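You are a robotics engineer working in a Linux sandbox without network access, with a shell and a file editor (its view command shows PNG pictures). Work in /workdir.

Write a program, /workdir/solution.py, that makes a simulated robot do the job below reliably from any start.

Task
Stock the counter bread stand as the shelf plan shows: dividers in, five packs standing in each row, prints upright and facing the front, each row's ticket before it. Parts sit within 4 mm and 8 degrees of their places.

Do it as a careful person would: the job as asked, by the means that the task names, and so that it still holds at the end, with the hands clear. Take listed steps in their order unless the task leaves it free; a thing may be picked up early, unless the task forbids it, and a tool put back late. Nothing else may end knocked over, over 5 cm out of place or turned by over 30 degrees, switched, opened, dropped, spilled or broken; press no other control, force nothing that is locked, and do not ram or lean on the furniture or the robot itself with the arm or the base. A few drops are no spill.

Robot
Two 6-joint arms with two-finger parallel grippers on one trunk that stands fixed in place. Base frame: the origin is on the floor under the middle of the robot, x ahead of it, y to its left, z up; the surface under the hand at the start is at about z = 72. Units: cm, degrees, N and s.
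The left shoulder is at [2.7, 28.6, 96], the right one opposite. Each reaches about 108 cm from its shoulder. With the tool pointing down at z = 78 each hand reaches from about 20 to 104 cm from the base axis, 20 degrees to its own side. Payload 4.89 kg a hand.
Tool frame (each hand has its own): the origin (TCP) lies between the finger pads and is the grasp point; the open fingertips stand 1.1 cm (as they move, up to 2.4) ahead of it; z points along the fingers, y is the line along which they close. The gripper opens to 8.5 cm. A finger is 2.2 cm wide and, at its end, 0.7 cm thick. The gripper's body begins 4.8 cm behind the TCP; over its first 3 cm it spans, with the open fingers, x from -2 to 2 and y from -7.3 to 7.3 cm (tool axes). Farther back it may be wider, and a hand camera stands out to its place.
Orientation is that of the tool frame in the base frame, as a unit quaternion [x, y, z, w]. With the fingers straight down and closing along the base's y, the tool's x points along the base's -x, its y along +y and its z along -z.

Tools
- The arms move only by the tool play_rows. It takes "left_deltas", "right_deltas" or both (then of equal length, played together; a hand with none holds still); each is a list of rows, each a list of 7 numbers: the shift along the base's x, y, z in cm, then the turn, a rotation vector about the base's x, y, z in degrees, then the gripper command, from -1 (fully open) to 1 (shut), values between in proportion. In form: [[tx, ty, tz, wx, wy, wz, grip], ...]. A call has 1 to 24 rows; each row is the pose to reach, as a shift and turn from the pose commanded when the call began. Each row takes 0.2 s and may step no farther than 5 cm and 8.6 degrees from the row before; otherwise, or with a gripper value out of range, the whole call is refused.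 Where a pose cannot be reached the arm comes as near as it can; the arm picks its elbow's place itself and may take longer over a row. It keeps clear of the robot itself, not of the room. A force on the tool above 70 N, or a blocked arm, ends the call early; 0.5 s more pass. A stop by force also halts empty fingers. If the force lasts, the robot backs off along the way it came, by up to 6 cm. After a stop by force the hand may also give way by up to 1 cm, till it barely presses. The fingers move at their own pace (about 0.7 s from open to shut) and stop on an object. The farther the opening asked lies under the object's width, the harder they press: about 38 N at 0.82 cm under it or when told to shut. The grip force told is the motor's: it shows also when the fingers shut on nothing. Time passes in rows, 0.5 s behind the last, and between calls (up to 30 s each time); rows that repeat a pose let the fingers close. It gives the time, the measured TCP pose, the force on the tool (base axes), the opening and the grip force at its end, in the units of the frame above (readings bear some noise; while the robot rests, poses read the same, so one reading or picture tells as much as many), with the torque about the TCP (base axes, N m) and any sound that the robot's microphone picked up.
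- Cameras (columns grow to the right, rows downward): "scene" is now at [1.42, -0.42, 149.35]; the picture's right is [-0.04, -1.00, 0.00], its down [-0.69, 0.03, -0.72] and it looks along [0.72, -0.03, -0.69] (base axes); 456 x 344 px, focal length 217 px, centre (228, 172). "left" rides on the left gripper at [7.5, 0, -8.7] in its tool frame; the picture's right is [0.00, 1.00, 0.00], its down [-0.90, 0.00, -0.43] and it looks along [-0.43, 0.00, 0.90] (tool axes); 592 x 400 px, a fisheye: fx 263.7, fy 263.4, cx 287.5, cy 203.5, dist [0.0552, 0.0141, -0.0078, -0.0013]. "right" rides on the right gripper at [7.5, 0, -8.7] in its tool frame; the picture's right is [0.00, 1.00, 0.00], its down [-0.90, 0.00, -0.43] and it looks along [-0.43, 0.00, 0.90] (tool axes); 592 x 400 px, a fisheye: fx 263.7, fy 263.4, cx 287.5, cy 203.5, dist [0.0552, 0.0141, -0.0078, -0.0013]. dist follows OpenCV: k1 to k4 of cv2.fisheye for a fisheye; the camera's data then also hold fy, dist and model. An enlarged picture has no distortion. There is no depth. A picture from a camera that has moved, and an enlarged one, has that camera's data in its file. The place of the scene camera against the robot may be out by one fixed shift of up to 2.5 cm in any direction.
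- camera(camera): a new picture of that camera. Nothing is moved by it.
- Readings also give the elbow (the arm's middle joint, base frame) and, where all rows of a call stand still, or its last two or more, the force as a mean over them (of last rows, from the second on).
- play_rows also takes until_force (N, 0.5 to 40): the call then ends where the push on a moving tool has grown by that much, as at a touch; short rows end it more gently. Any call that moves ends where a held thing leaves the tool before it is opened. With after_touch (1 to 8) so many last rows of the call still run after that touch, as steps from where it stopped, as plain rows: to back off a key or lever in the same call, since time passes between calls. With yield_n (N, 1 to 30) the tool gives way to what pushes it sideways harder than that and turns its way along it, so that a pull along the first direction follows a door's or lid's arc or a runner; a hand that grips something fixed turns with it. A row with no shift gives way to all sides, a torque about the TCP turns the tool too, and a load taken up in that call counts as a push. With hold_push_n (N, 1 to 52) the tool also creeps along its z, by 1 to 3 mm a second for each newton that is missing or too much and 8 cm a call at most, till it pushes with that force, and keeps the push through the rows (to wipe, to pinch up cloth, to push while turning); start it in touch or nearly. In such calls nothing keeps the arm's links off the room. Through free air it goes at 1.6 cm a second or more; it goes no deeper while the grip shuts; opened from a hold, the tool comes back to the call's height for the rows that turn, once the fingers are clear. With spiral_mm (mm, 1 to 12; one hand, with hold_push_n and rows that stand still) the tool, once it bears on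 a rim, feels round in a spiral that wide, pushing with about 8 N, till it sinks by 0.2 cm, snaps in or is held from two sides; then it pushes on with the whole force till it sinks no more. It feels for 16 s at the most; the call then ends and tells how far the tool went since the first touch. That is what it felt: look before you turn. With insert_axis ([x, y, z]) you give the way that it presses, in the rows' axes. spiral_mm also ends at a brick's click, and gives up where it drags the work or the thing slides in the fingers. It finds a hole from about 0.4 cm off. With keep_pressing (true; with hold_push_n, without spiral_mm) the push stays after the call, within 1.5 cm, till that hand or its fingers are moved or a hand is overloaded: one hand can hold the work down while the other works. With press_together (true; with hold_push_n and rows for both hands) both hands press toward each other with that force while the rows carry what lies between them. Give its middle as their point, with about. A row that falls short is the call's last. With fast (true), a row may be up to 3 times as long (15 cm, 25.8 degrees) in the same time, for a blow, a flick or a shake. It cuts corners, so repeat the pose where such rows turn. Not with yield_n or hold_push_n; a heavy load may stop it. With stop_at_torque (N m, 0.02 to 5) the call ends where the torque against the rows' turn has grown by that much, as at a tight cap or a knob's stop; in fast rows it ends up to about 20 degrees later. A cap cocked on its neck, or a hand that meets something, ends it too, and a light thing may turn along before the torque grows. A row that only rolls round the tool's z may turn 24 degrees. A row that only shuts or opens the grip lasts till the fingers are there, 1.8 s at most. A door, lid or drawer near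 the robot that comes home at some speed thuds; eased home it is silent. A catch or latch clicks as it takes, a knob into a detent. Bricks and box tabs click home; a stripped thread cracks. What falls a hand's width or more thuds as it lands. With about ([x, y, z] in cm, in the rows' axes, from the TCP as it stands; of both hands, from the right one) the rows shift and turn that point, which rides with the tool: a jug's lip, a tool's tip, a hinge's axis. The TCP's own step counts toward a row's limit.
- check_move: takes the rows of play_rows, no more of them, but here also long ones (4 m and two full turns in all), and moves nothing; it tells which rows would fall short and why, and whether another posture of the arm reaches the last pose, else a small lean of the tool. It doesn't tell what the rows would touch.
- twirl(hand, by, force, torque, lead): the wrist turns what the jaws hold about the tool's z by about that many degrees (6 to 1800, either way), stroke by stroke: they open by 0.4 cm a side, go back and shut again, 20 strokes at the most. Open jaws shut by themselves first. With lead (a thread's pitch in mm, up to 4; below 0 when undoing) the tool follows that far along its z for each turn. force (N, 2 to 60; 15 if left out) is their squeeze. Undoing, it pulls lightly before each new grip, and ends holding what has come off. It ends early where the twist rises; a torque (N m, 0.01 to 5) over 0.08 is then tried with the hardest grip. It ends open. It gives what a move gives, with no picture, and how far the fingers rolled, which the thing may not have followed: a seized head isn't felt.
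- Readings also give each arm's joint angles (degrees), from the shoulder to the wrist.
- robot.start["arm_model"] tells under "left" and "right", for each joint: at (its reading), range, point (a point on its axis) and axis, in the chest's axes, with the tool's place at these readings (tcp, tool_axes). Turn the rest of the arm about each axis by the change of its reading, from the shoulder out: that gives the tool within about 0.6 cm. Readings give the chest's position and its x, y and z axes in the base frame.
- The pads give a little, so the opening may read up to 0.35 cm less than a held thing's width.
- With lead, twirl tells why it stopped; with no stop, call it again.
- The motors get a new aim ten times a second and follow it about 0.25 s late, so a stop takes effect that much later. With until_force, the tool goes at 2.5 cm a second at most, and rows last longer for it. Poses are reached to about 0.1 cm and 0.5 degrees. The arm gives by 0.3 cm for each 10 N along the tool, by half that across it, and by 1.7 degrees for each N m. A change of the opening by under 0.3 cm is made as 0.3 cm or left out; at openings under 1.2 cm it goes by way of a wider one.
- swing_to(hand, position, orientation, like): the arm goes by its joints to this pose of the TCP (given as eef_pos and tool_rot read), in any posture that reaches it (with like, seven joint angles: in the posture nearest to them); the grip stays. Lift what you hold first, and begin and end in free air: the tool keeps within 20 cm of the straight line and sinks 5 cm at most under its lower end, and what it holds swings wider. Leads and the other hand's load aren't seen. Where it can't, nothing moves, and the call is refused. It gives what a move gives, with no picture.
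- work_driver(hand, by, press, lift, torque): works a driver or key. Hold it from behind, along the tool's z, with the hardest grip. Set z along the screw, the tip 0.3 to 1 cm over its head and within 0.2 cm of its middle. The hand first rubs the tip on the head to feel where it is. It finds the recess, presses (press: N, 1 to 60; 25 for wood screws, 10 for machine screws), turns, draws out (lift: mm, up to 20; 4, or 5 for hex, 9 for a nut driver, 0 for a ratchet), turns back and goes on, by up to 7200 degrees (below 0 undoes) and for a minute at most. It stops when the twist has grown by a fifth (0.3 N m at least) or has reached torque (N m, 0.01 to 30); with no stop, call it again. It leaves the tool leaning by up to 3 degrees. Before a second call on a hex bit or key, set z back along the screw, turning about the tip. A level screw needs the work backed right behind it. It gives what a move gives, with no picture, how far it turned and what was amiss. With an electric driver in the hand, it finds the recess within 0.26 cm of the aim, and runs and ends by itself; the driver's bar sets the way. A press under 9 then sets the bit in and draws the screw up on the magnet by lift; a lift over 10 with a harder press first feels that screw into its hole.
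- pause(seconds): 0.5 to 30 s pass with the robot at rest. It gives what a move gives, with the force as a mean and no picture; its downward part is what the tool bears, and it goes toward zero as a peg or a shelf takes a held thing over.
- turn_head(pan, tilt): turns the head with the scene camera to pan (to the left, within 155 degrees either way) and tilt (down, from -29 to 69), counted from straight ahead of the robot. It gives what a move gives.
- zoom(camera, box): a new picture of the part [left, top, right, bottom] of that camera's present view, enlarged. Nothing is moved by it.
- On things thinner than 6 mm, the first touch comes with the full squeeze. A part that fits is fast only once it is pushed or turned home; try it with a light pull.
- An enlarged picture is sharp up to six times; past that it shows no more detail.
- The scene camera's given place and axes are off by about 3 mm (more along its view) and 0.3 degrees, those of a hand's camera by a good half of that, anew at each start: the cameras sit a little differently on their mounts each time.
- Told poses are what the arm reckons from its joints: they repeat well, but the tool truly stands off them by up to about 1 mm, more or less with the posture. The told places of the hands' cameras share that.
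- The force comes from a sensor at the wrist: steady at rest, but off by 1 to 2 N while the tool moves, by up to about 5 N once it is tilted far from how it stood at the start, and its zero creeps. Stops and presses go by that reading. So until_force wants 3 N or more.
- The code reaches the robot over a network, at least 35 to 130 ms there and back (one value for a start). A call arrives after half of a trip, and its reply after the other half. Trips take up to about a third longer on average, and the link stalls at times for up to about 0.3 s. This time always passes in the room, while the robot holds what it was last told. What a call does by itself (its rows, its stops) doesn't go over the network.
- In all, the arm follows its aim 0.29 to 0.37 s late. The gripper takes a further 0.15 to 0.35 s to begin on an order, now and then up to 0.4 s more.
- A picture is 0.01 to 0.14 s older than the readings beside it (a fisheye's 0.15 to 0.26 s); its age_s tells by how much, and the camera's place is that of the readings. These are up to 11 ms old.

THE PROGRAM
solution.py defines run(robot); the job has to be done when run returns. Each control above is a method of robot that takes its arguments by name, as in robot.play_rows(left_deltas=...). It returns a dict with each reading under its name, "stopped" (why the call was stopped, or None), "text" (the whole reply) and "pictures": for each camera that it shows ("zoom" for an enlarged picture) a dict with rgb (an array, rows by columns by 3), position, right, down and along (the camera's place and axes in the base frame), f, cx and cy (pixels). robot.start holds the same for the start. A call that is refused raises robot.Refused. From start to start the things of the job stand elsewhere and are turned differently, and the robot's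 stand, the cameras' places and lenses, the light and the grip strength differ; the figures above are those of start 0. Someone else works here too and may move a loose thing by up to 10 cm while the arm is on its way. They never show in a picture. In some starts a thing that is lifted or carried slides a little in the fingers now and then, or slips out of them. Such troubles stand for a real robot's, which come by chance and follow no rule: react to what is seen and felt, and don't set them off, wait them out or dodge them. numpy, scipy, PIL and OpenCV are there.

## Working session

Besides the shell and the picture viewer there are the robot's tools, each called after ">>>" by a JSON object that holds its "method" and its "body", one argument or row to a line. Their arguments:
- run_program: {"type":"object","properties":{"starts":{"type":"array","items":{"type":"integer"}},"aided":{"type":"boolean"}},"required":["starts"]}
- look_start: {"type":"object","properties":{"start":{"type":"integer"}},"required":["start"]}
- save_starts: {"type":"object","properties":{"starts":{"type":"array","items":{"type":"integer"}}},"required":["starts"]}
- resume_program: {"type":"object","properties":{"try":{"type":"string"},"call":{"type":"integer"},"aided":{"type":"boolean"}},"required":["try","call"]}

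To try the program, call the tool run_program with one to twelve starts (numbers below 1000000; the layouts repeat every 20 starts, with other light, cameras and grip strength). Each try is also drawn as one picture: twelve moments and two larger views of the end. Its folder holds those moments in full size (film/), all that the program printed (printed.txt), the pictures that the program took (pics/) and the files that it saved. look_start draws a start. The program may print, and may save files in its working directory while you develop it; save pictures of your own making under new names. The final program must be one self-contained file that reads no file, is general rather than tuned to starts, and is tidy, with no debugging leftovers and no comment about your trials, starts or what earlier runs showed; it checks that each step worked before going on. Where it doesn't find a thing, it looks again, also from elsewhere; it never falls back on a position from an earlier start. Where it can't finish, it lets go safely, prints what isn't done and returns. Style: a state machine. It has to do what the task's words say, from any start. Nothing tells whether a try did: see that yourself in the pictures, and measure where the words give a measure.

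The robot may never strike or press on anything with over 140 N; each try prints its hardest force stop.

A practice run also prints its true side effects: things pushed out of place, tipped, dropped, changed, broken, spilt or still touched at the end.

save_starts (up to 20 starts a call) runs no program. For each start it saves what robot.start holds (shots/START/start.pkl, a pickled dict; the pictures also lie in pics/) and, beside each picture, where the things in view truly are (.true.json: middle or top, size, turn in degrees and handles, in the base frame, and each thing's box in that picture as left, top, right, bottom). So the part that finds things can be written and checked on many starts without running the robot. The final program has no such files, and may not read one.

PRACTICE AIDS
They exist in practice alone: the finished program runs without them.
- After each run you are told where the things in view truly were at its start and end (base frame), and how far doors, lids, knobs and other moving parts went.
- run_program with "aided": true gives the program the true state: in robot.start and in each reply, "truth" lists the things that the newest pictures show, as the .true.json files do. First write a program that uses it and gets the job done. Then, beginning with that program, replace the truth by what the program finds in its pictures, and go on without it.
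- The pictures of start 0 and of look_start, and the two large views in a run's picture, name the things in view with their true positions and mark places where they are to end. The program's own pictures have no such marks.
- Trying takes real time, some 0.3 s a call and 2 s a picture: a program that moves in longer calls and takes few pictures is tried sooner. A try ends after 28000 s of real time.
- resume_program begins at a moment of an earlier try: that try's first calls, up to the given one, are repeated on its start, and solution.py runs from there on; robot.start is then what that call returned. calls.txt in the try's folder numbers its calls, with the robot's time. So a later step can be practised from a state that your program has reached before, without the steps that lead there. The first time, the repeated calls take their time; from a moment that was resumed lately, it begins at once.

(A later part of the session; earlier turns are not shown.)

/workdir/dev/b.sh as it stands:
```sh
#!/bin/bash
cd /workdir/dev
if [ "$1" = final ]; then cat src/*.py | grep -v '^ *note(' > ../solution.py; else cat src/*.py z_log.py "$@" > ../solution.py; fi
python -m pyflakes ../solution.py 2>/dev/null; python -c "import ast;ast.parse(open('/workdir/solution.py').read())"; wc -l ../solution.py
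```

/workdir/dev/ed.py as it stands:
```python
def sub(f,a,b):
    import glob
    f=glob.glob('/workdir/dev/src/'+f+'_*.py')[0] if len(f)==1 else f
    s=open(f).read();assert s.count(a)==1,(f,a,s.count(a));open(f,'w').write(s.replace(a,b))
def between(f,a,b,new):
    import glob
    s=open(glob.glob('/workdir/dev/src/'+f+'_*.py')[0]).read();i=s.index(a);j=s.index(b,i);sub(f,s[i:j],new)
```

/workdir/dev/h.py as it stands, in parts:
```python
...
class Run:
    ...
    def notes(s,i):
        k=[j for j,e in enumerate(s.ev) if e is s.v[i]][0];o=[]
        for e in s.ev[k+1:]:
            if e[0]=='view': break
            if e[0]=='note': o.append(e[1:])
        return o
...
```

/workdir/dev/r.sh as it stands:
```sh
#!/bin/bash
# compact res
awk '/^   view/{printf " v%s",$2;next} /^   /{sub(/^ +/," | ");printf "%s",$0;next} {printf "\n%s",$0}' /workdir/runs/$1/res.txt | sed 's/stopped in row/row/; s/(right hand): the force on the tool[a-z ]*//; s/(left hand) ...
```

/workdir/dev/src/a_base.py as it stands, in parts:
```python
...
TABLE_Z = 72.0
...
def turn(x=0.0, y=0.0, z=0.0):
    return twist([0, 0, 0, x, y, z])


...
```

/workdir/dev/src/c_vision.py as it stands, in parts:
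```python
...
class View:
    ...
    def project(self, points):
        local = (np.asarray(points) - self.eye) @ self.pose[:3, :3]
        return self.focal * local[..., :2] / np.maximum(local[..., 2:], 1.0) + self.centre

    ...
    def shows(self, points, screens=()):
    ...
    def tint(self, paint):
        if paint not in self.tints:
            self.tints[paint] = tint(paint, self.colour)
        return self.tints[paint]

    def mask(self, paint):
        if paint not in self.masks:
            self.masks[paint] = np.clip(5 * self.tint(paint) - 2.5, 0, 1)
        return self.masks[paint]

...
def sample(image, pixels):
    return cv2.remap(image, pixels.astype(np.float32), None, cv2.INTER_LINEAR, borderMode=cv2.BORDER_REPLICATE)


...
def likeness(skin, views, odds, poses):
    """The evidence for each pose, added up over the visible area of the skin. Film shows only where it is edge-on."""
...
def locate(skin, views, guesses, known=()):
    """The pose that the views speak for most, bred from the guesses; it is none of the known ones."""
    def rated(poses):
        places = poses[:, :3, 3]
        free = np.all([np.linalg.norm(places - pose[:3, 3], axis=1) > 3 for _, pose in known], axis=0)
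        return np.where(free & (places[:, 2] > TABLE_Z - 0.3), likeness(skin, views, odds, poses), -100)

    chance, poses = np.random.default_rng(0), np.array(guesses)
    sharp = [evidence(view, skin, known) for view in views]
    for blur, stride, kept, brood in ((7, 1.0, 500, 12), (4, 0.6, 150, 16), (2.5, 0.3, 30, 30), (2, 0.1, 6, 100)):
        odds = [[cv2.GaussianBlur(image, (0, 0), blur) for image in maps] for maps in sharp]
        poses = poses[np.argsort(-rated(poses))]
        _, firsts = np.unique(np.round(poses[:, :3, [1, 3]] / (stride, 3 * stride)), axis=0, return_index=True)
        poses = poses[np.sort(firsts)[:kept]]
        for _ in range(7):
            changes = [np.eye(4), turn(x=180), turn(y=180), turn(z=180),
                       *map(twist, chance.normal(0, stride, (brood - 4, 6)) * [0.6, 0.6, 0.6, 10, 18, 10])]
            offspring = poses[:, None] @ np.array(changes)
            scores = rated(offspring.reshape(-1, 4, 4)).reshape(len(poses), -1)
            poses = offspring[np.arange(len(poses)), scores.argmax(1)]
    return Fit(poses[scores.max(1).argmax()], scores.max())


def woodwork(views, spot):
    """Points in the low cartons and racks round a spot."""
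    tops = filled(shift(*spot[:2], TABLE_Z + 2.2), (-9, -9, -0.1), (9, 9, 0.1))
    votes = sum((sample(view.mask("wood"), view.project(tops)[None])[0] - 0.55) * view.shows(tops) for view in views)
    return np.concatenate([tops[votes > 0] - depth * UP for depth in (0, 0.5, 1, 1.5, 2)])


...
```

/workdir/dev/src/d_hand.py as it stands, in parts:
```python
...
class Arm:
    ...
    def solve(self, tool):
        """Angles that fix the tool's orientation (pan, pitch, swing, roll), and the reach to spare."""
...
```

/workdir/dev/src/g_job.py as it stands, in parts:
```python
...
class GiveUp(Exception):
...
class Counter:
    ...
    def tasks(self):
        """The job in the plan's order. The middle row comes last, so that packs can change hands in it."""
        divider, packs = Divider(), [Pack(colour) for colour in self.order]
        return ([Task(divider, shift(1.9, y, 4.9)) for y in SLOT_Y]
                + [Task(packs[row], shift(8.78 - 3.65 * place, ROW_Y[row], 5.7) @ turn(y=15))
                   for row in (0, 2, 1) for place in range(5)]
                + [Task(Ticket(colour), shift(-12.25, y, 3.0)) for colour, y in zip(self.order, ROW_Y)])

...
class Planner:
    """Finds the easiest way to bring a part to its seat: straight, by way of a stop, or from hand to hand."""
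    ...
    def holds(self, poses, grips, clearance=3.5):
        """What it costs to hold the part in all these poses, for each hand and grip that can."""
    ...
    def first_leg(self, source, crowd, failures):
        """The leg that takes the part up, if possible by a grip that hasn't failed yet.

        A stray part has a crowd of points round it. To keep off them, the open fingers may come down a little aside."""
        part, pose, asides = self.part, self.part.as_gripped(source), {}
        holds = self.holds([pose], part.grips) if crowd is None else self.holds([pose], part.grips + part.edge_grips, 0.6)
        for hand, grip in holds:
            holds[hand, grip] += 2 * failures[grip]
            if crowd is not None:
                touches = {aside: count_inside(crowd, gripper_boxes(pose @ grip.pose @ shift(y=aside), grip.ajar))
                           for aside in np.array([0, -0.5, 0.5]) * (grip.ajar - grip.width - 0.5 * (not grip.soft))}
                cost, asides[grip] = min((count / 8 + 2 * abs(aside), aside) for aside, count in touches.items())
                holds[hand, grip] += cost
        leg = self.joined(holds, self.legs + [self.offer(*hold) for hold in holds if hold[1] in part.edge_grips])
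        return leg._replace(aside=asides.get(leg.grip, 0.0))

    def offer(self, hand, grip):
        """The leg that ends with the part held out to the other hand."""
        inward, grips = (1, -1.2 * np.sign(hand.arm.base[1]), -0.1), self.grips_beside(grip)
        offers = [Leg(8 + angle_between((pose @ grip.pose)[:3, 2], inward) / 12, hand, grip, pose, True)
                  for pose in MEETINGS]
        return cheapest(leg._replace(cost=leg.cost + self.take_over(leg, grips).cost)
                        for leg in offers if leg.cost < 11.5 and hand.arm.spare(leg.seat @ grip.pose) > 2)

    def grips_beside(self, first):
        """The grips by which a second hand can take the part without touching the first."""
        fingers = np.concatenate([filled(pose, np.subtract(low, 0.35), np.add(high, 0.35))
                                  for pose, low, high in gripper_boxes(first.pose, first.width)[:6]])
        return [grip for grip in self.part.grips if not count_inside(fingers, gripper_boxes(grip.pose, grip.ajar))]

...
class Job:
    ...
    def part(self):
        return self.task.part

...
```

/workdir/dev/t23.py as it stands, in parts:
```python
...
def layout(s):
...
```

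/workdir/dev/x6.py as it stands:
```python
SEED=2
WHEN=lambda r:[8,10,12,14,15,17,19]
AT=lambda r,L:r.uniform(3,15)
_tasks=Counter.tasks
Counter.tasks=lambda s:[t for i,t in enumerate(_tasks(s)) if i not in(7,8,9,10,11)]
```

View /tmp/m.png

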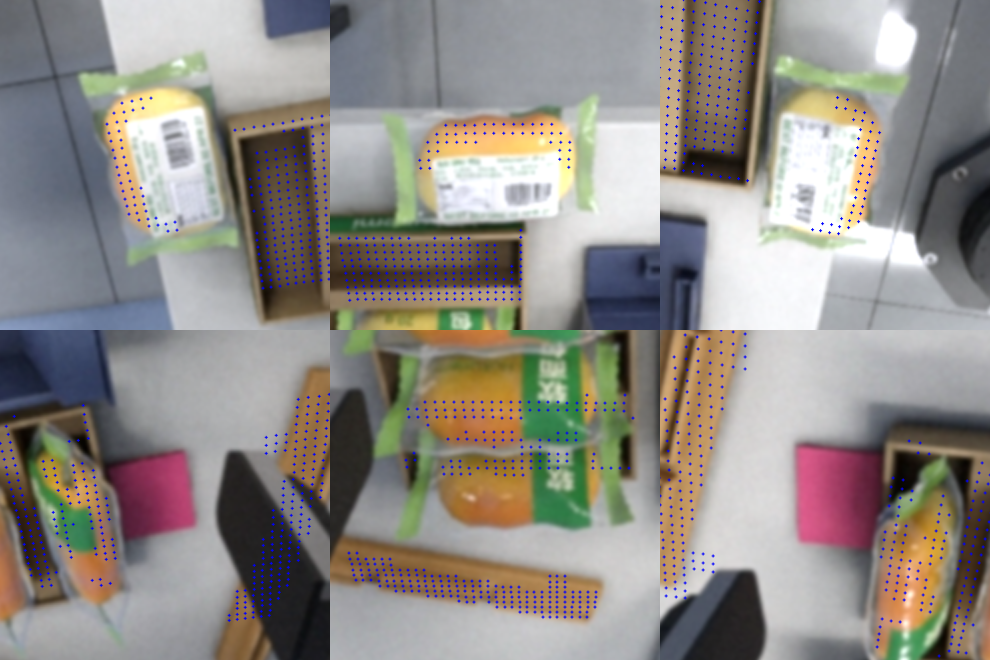

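```bash
cd /workdir/dev && cat > e11.py <<'E'
from ed import sub, between
sub('c','''    votes = sum((sample(view.mask("wood"), view.project(tops)[None])[0] - 0.55) * view.shows(tops) for view in views)
''','''    votes = 0
    for view in views:
        wooden = cv2.morphologyEx(view.tint("wood"), cv2.MORPH_CLOSE, np.ones((9, 9), np.uint8))
        votes += np.where(sample(wooden, view.project(tops)[None])[0] > 0.3, 1, -1) * view.shows(tops)
''')
sub('c','''        return np.where(free & (places[:, 2] > TABLE_Z - 0.3), likeness(skin, views, odds, poses), -100)
''','''        lowest = places[:, 2] + np.min(poses[:, 2, :3] @ surface.T, axis=1)
        return np.where(free, likeness(skin, views, odds, poses) - 20 * np.maximum(TABLE_Z - 0.2 - lowest, 0), -100)
''')
sub('c','''    sharp = [evidence''','''    surface = np.concatenate([shape.middles for shape in skin])
    sharp = [evidence''')
sub('g','count / 8 + 2 * abs(aside)','count / 8 + abs(aside)')
E
PYTHONPATH=. python e11.py; export OMP_NUM_THREADS=1 OPENBLAS_NUM_THREADS=1; python t47.py 027_start5 22 117 133 > /tmp/a.txt & python t47.py 027_start11,027_start19 19 20 56; wait; cat /tmp/a.txt; ./b.sh x_drop.py x6.py
```

```text
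11 19 green pack [ 57. -33.  76.] [ -3. -84.] 9658 cost 12.5 g37 aside -0.6 taker 4 9s
19 20 green pack [ 64. -38.  76.] [ -1. -37.] 12152 cost 2.0 g2 aside 0.0 8s
19 56 pink ticket [ 90. -39.  74.] [ -11. -132.] 4217 cost inf g0 aside 0.0 3s
5 22 green pack [ 51. -41.  74.] [ -4. -92.] 6198 cost 14.7 g37 aside -0.6 taker 4 7s
5 117 blue pack [72. 32. 76.] [-3. 28.] 9010 cost 11.7 g3 aside 0.9 5s
5 133 green ticket [ 85. -52.  72.] [ -0. -92.] 1762 cost 9.5 g25 aside 0.0 taker 0 5s
1819 ../solution.py
```

```bash
cd /workdir/dev && cat > t49.py <<'E'
__name__='x'
exec(open('t23.py').read())
C,H,src=layout(19);T=C.tasks();C.placed=T[:17];P=Planner(C,H,T[19]);part=P.part
for k,g in enumerate(part.edge_grips):
    l=P.offer(H[1],g);print(k,len(P.grips_beside(g)),round(l.cost,1),l.hand and l.hand.arm.solve(l.seat@g.pose)[0].round())
R=Run('027_start19');X=R.notes(56)[0][1][2]@turn(x=180);X[2,3]=73.7
print([(h.side,(part.grips+part.edge_grips).index(g),round(c,1)) for (h,g),c in P.holds([X],part.grips+part.edge_grips,.6).items()],C.plan[:3,3])
E
python t49.py
```

```text
0 6 10.1 [ 14. -73.  60.  -9.]
1 6 10.3 [  8. -67.  41. 162.]
2 10 9.6 [ 13. -90.  58.  -0.]
3 10 10.3 [ 13. -90.  58. 160.]
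4 12 11.9 [  15. -124.   64.   16.]
5 12 11.9 [  15. -124.   64. -164.]
6 6 10.3 [  8. -67.  41. 162.]
7 6 10.1 [ 14. -73.  60.  -9.]
8 10 10.2 [ 13. -90.  58. 160.]
9 10 9.6 [ 13. -90.  58.   0.]
10 12 11.9 [  15. -124.   64. -164.]
11 12 11.9 [  15. -124.   64.   16.]
[] [99.93 -5.01 72.25]
```

```bash
cd /workdir/dev && cat > e12.py <<'E'
from ed import sub, between
sub('g','''            if leg.cost < np.inf and self.visits[self.check_offer] < 4:
                self.leg, self.held = leg, held
                return self.carry
''','''            if leg.cost == np.inf:
                raise GiveUp(f"the {self.part.name} cannot change hands")
            self.leg, self.held = leg, held
            return self.carry
''')
E
PYTHONPATH=. python e12.py; ./b.sh x_drop.py x6.py
```

```text
1820 ../solution.py
```

>>> {"method": "run_program", "body": {
  "starts": [11,13,19,5],
  "aided": true
}}

```text
start 11: the program ran to its end; ended at 1359 s after 593 calls; force stops 0; side effects: none; picture: runs/029_start11/film.png
truly, at the start (base frame, cm): counter bread stand middle [70.8, -4.8, 76.0], turned -91.0 degrees; row divider middle [63.6, -45.7, 75.3], turned -85.0 degrees; row divider middle [63.9, -49.3, 75.3], turned -85.0 degrees; fresh soft roll pack middle [58.1, -34.0, 75.7], turned -90.0 degrees; fresh soft roll pack middle [63.3, -34.0, 75.7], turned -90.0 degrees; fresh soft roll pack middle [68.5, -34.0, 75.7], turned -90.0 degrees; fresh soft roll pack middle [73.7, -34.0, 75.7], turned -90.0 degrees; fresh soft roll pack middle [78.8, -33.9, 75.7], turned -91.0 degrees; soft roll ticket middle [89.3, -40.8, 75.0], turned -93.0 degrees; fresh milk roll pack middle [59.9, 38.4, 75.7], turned -73.0 degrees; fresh milk roll pack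 middle [64.9, 39.9, 75.7], turned -74.0 degrees; fresh milk roll pack middle [69.8, 41.4, 75.7], turned -73.0 degrees; fresh milk roll pack middle [74.8, 42.9, 75.7], turned -73.0 degrees; fresh milk roll pack middle [79.7, 44.4, 75.7], turned -74.0 degrees; milk roll ticket middle [90.1, -25.6, 75.0], turned -93.0 degrees; fresh bean roll pack middle [63.5, 26.4, 75.7], turned -73.0 degrees
truly, at the end (base frame, cm): counter bread stand middle [70.8, -4.8, 76.0], turned -91.0 degrees; row divider middle [72.9, 1.5, 76.9], turned -91.0 degrees; row divider middle [72.5, -11.1, 76.9], turned -91.0 degrees; fresh soft roll pack middle [79.9, 7.6, 77.7], turned -92.0 degrees; fresh soft roll pack middle [76.3, 7.7, 77.7], turned -91.0 degrees; fresh soft roll pack middle [72.7, 7.9, 77.7], turned -91.0 degrees; fresh soft roll pack middle [69.1, 8.1, 77.7], turned -92.0 degrees; fresh soft roll pack middle [65.5, 8.0, 77.7], turned -92.0 degrees; soft roll ticket middle [58.9, 8.1, 75.0], turned -91.0 degrees; fresh milk roll pack middle [62.1, 33.2, 77.5], turned -58.0 degrees; fresh milk roll pack middle [79.5, -4.9, 77.7], turned -91.0 degrees; fresh milk roll pack middle [75.9, -4.7, 77.7], turned -91.0 degrees; fresh milk roll pack middle [74.0, 44.3, 76.1], turned 99.0 degrees; fresh milk roll pack middle [79.6, 44.7, 75.7], turned -74.0 degrees; milk roll ticket middle [58.6, -4.4, 75.0], turned -92.0 degrees; fresh bean roll pack middle [62.8, 25.9, 75.7], turned -70.0 degrees
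Trouble: the step 'approach' does not succeed.
Trouble: no hand can bring the pink ticket to its place.
Not done: blue pack, blue pack, blue pack, pink ticket.

start 13: the program ran to its end; ended at 1395 s after 601 calls; force stops 0; side effects: none; picture: runs/029_start13/film.png
truly, at the start (base frame, cm): counter bread stand middle [73.4, 1.8, 76.0], turned -87.0 degrees; row divider middle [64.5, -39.7, 75.3], turned -93.0 degrees; row divider middle [64.3, -43.3, 75.3], turned -93.0 degrees; fresh soft roll pack middle [54.2, -29.6, 75.7], turned -86.0 degrees; fresh soft roll pack middle [59.4, -29.2, 75.7], turned -86.0 degrees; fresh soft roll pack middle [64.6, -28.8, 75.7], turned -86.0 degrees; fresh soft roll pack middle [69.8, -28.4, 75.7], turned -86.0 degrees; fresh soft roll pack middle [74.9, -28.0, 75.7], turned -86.0 degrees; soft roll ticket middle [83.7, -45.2, 75.0], turned -98.0 degrees; fresh milk roll pack middle [61.1, 46.8, 75.7], turned -94.0 degrees; fresh milk roll pack middle [66.3, 46.5, 75.7], turned -94.0 degrees; fresh milk roll pack middle [71.5, 46.1, 75.7], turned -94.0 degrees; fresh milk roll pack middle [76.7, 45.8, 75.7], turned -94.0 degrees; fresh milk roll pack middle [81.8, 45.5, 75.7], turned -94.0 degrees; milk roll ticket middle [85.8, -30.1, 75.0], turned -98.0 degrees; fresh bean roll pack middle [60.4, 34.3, 75.7], turned -94.0 degrees
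truly, at the end (base frame, cm): counter bread stand middle [73.4, 1.8, 76.0], turned -87.0 degrees; row divider middle [74.8, 8.3, 76.9], turned -87.0 degrees; row divider middle [75.6, -4.3, 76.9], turned -87.0 degrees; fresh soft roll pack middle [81.3, 14.9, 77.7], turned -87.0 degrees; fresh soft roll pack middle [77.7, 14.7, 77.7], turned -85.0 degrees; fresh soft roll pack middle [74.1, 14.4, 77.7], turned -85.0 degrees; fresh soft roll pack middle [70.6, 14.2, 77.7], turned -86.0 degrees; fresh soft roll pack middle [66.9, 14.0, 77.7], turned -85.0 degrees; soft roll ticket middle [60.4, 13.7, 75.0], turned -87.0 degrees; fresh milk roll pack middle [62.0, 46.3, 76.6], turned -87.0 degrees; fresh milk roll pack middle [66.4, 46.6, 75.6], turned -94.0 degrees; fresh milk roll pack middle [71.5, 46.2, 75.7], turned -94.0 degrees; fresh milk roll pack middle [76.7, 45.9, 75.7], turned -94.0 degrees; fresh milk roll pack middle [81.8, 45.6, 75.7], turned -94.0 degrees; milk roll ticket middle [61.1, 1.1, 75.0], turned -87.0 degrees; fresh bean roll pack middle [60.3, 34.2, 75.7], turned -93.0 degrees
Trouble: the step 'approach' does not succeed.
Not done: blue pack, blue pack, blue pack, blue pack, blue pack.

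start 19: the program ran to its end; ended at 2956 s after 1298 calls; force stops 0; side effects: none; picture: runs/029_start19/film.png
truly, at the start (base frame, cm): counter bread stand middle [73.7, -8.9, 76.0], turned -87.0 degrees; row divider middle [75.4, -52.1, 75.3], turned -117.0 degrees; row divider middle [73.7, -55.3, 75.3], turned -117.0 degrees; fresh soft roll pack middle [64.9, -38.3, 75.7], turned -86.0 degrees; fresh soft roll pack middle [70.0, -38.0, 75.7], turned -86.0 degrees; fresh soft roll pack middle [75.2, -37.6, 75.7], turned -86.0 degrees; fresh soft roll pack middle [80.4, -37.2, 75.7], turned -86.0 degrees; fresh soft roll pack middle [85.5, -36.8, 75.7], turned -87.0 degrees; soft roll ticket middle [95.5, -50.6, 75.0], turned -103.0 degrees; fresh milk roll pack middle [67.8, 33.7, 75.7], turned -88.0 degrees; fresh milk roll pack middle [73.0, 34.0, 75.7], turned -88.0 degrees; fresh milk roll pack middle [78.2, 34.2, 75.7], turned -88.0 degrees; fresh milk roll pack middle [83.4, 34.5, 75.7], turned -88.0 degrees; fresh milk roll pack middle [88.5, 34.7, 75.7], turned -88.0 degrees; milk roll ticket middle [99.0, -35.8, 75.0], turned -103.0 degrees; fresh bean roll pack middle [68.4, 21.2, 75.7], turned -88.0 degrees
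truly, at the end (base frame, cm): counter bread stand middle [73.7, -9.0, 76.0], turned -87.0 degrees; row divider middle [75.3, -2.7, 76.9], turned -87.0 degrees; row divider middle [75.7, -15.6, 78.0], turned -85.0 degrees; fresh soft roll pack middle [81.8, 4.0, 77.7], turned -88.0 degrees; fresh soft roll pack middle [71.0, 3.4, 77.7], turned -87.0 degrees; fresh soft roll pack middle [78.2, 3.8, 77.7], turned -86.0 degrees; fresh soft roll pack middle [74.6, 3.6, 77.7], turned -86.0 degrees; fresh soft roll pack middle [71.8, -19.6, 76.1], turned -173.0 degrees; soft roll ticket middle [95.6, -50.8, 75.0], turned -104.0 degrees; fresh milk roll pack middle [70.2, 26.0, 78.0], turned -86.0 degrees; fresh milk roll pack middle [72.8, 34.0, 75.7], turned -88.0 degrees; fresh milk roll pack middle [78.0, 34.2, 75.7], turned -88.0 degrees; fresh milk roll pack middle [83.2, 34.5, 75.7], turned -88.0 degrees; fresh milk roll pack middle [88.3, 34.8, 75.7], turned -88.0 degrees; milk roll ticket middle [61.4, -9.6, 75.0], turned -87.0 degrees; fresh bean roll pack middle [67.5, 21.0, 75.7], turned -84.0 degrees
Trouble: the step 'judge' does not succeed.
Trouble: the step 'carry' does not succeed.
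Trouble: the step 'carry' does not succeed.
Trouble: the step 'carry' does not succeed.
Not done: green pack, blue pack, blue pack, blue pack, blue pack, blue pack, green ticket, pink ticket.

start 5: the program ran to its end; ended at 1546 s after 696 calls; force stops 0; side effects: none; picture: runs/029_start5/film.png
truly, at the start (base frame, cm): counter bread stand middle [69.8, -16.0, 76.0], turned -89.0 degrees; row divider middle [68.3, -59.9, 75.3], turned -97.0 degrees; row divider middle [67.8, -63.5, 75.3], turned -97.0 degrees; fresh soft roll pack middle [57.2, -45.5, 75.7], turned -89.0 degrees; fresh soft roll pack middle [62.4, -45.4, 75.7], turned -89.0 degrees; fresh soft roll pack middle [67.6, -45.3, 75.7], turned -89.0 degrees; fresh soft roll pack middle [72.8, -45.2, 75.7], turned -89.0 degrees; fresh soft roll pack middle [77.9, -45.1, 75.7], turned -90.0 degrees; soft roll ticket middle [91.4, -56.3, 75.0], turned -117.0 degrees; fresh milk roll pack middle [58.0, 25.9, 75.7], turned -67.0 degrees; fresh milk roll pack middle [62.8, 28.0, 75.7], turned -67.0 degrees; fresh milk roll pack middle [67.6, 30.0, 75.7], turned -67.0 degrees; fresh milk roll pack middle [72.4, 32.1, 75.7], turned -67.0 degrees; fresh milk roll pack middle [77.1, 34.1, 75.7], turned -68.0 degrees; milk roll ticket middle [98.3, -42.8, 75.0], turned -117.0 degrees; fresh bean roll pack middle [62.9, 14.4, 75.7], turned -67.0 degrees
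truly, at the end (base frame, cm): counter bread stand middle [69.8, -16.0, 76.0], turned -89.0 degrees; row divider middle [71.6, -9.7, 76.9], turned -89.0 degrees; row divider middle [71.7, -22.3, 76.9], turned -89.0 degrees; fresh soft roll pack middle [78.3, -3.2, 77.7], turned -88.0 degrees; fresh soft roll pack middle [74.7, -3.5, 77.7], turned -90.0 degrees; fresh soft roll pack middle [71.1, -3.4, 77.7], turned -89.0 degrees; fresh soft roll pack middle [70.6, -44.1, 76.3], turned -88.0 degrees; fresh soft roll pack middle [75.2, -44.7, 75.7], turned -90.0 degrees; soft roll ticket middle [57.4, -3.6, 75.0], turned -89.0 degrees; fresh milk roll pack middle [78.5, -15.7, 77.7], turned -89.0 degrees; fresh milk roll pack middle [74.8, -15.8, 77.7], turned -87.0 degrees; fresh milk roll pack middle [65.1, 28.7, 76.3], turned -63.0 degrees; fresh milk roll pack middle [71.2, -16.0, 77.7], turned -87.0 degrees; fresh milk roll pack middle [67.7, -16.0, 77.7], turned -90.0 degrees; milk roll ticket middle [57.5, -16.1, 75.0], turned -89.0 degrees; fresh bean roll pack middle [61.6, 13.6, 75.7], turned -66.0 degrees
Trouble: the step 'approach' does not succeed.
Trouble: no hand can bring the blue pack to its place.
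Not done: green pack, green pack, blue pack.
```

```bash
cd /workdir/dev; ls; wc -l src/*.py; cat b.sh; cat e.sh; cat x_drop.py; cat x6.py
```

```text
all.png
b.sh
bak
c.py
dump.py
e.sh
e1.py
e10.py
e11.py
e12.py
e2.py
e3.py
e4.py
e5.py
e6.py
e7.py
e8.py
e9.py
ed.py
g.py
h.py
kin.py
lib0.py
m.png
mk.sh
mont.py
p.py
q.py
r.sh
s.py
src
summ.py
t1.py
t10.py
t11.py
t12.py
t13.py
t14.py
t15.py
t16.py
t17.py
t18.py
t19.py
t2.py
t20.py
t21.py
t22.py
t23.py
t24.py
t25.py
t26.py
t27.py
t28.py
t29.py
t3.py
t30.py
t31.py
t32.py
t33.py
t34.py
t35.py
t36.py
t37.py
t38.py
t39.py
t4.py
t40.py
t41.py
t42.py
t43.py
t44.py
t45.py
t46.py
t47.py
t48.py
t49.py
t5.py
t6.py
t7.py
t8.py
t9.py
tri.py
v.py
w.py
x1.py
x2.py
x3.py
x4.py
x5.py
x6.py
x_base.py
x_drop.py
z_log.py
   91 src/a_base.py
  149 src/b_shapes.py
  269 src/c_vision.py
  226 src/d_hand.py
  254 src/e_parts.py
   94 src/f_cameras.py
  632 src/g_job.py
 1715 total
#!/bin/bash
cd /workdir/dev
if [ "$1" = final ]; then cat src/*.py | grep -v '^ *note(' > ../solution.py; else cat src/*.py z_log.py "$@" > ../solution.py; fi
python -m pyflakes ../solution.py 2>/dev/null; python -c "import ast;ast.parse(open('/workdir/solution.py').read())"; wc -l ../solution.py
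#!/bin/bash
# episodes from lost to tick_off, compact
./r.sh $1 | awk -v N=${2:-14} '/^lost/&&!on{on=1;n=0;print "--"} /^(tick_off|give_up)/{if(on)print $1;on=0} on&&n++<N&&!/^(judge|enter|release|lost|choose)/{print}' | sed -E 's/^([a-z_]+) (divider|[a-z]+ [a-z]+) [0-9]+ call ([0-9]+) t [0-9.]+/\1@\3/; s/\| stand [0-9.]+ \[[^]]*\]//; s/part (divider|[a-z]+ [a-z]+)/\1/; s/roll,lean/rl/; s/truetilt/tt/; s/STOP call/STOP/g; s/([0-9]\.[0-9])[0-9]/\1/g; s/  */ /g' | cut -c1-${3:-200}

# ---- DEV: injected drops
_RNG=[None];_PLAN=[None]
def _plan(job):
    if _PLAN[0] is None:
        r=_RNG[0]=np.random.default_rng(int(job.link.robot.start['pictures']['scene']['rgb'].sum())+SEED)
        _PLAN[0]=WHEN(r);_w('   dropplan',_PLAN[0])
    return _PLAN[0]
AT=lambda r,L:r.uniform(1,12) if r.random()<.6 else r.uniform(10,25)
_carry=Job.carry
def _dcarry(self):
    k=20-len(self.todo)
    if k not in _plan(self): return _carry(self)
    _PLAN[0].remove(k);r=_RNG[0];hand=self.hand
    hand.go(shift(z=3)@hand.pose,1)
    def play(poses,opening=None,**o):
        d=np.cumsum([apart(a,b)[0] for a,b in zip([hand.pose]+poses,poses)])
        at=AT(r,d[-1])
        j=min(int(np.searchsorted(d,at)),20);origin=hand.pose;g=[1-2*x/FULL_OPENING for x in(hand.asked,self.leg.grip.width+.9)]
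        rows=[[*(p-origin)[:3,3].tolist(),*untwist(p@inverse(origin))[3:].tolist(),g[i>=j]] for i,p in enumerate((poses+poses[-1:]*3)[:j+3])]
        self.link.call('play_rows',**{hand.side+'_deltas':rows});self.link.call('pause',seconds=1);hand.grip(hand.asked);_w('   DROP',at,d[-1]);return 'x'
    hand.play=lambda *a,**k:(hand.__dict__.pop('play'),play(*a,**k))[1]
    hand.travel(self.lookout())
    return self.lost
Job.carry=_dcarry
SEED=2
WHEN=lambda r:[8,10,12,14,15,17,19]
AT=lambda r,L:r.uniform(3,15)
_tasks=Counter.tasks
Counter.tasks=lambda s:[t for i,t in enumerate(_tasks(s)) if i not in(7,8,9,10,11)]
```

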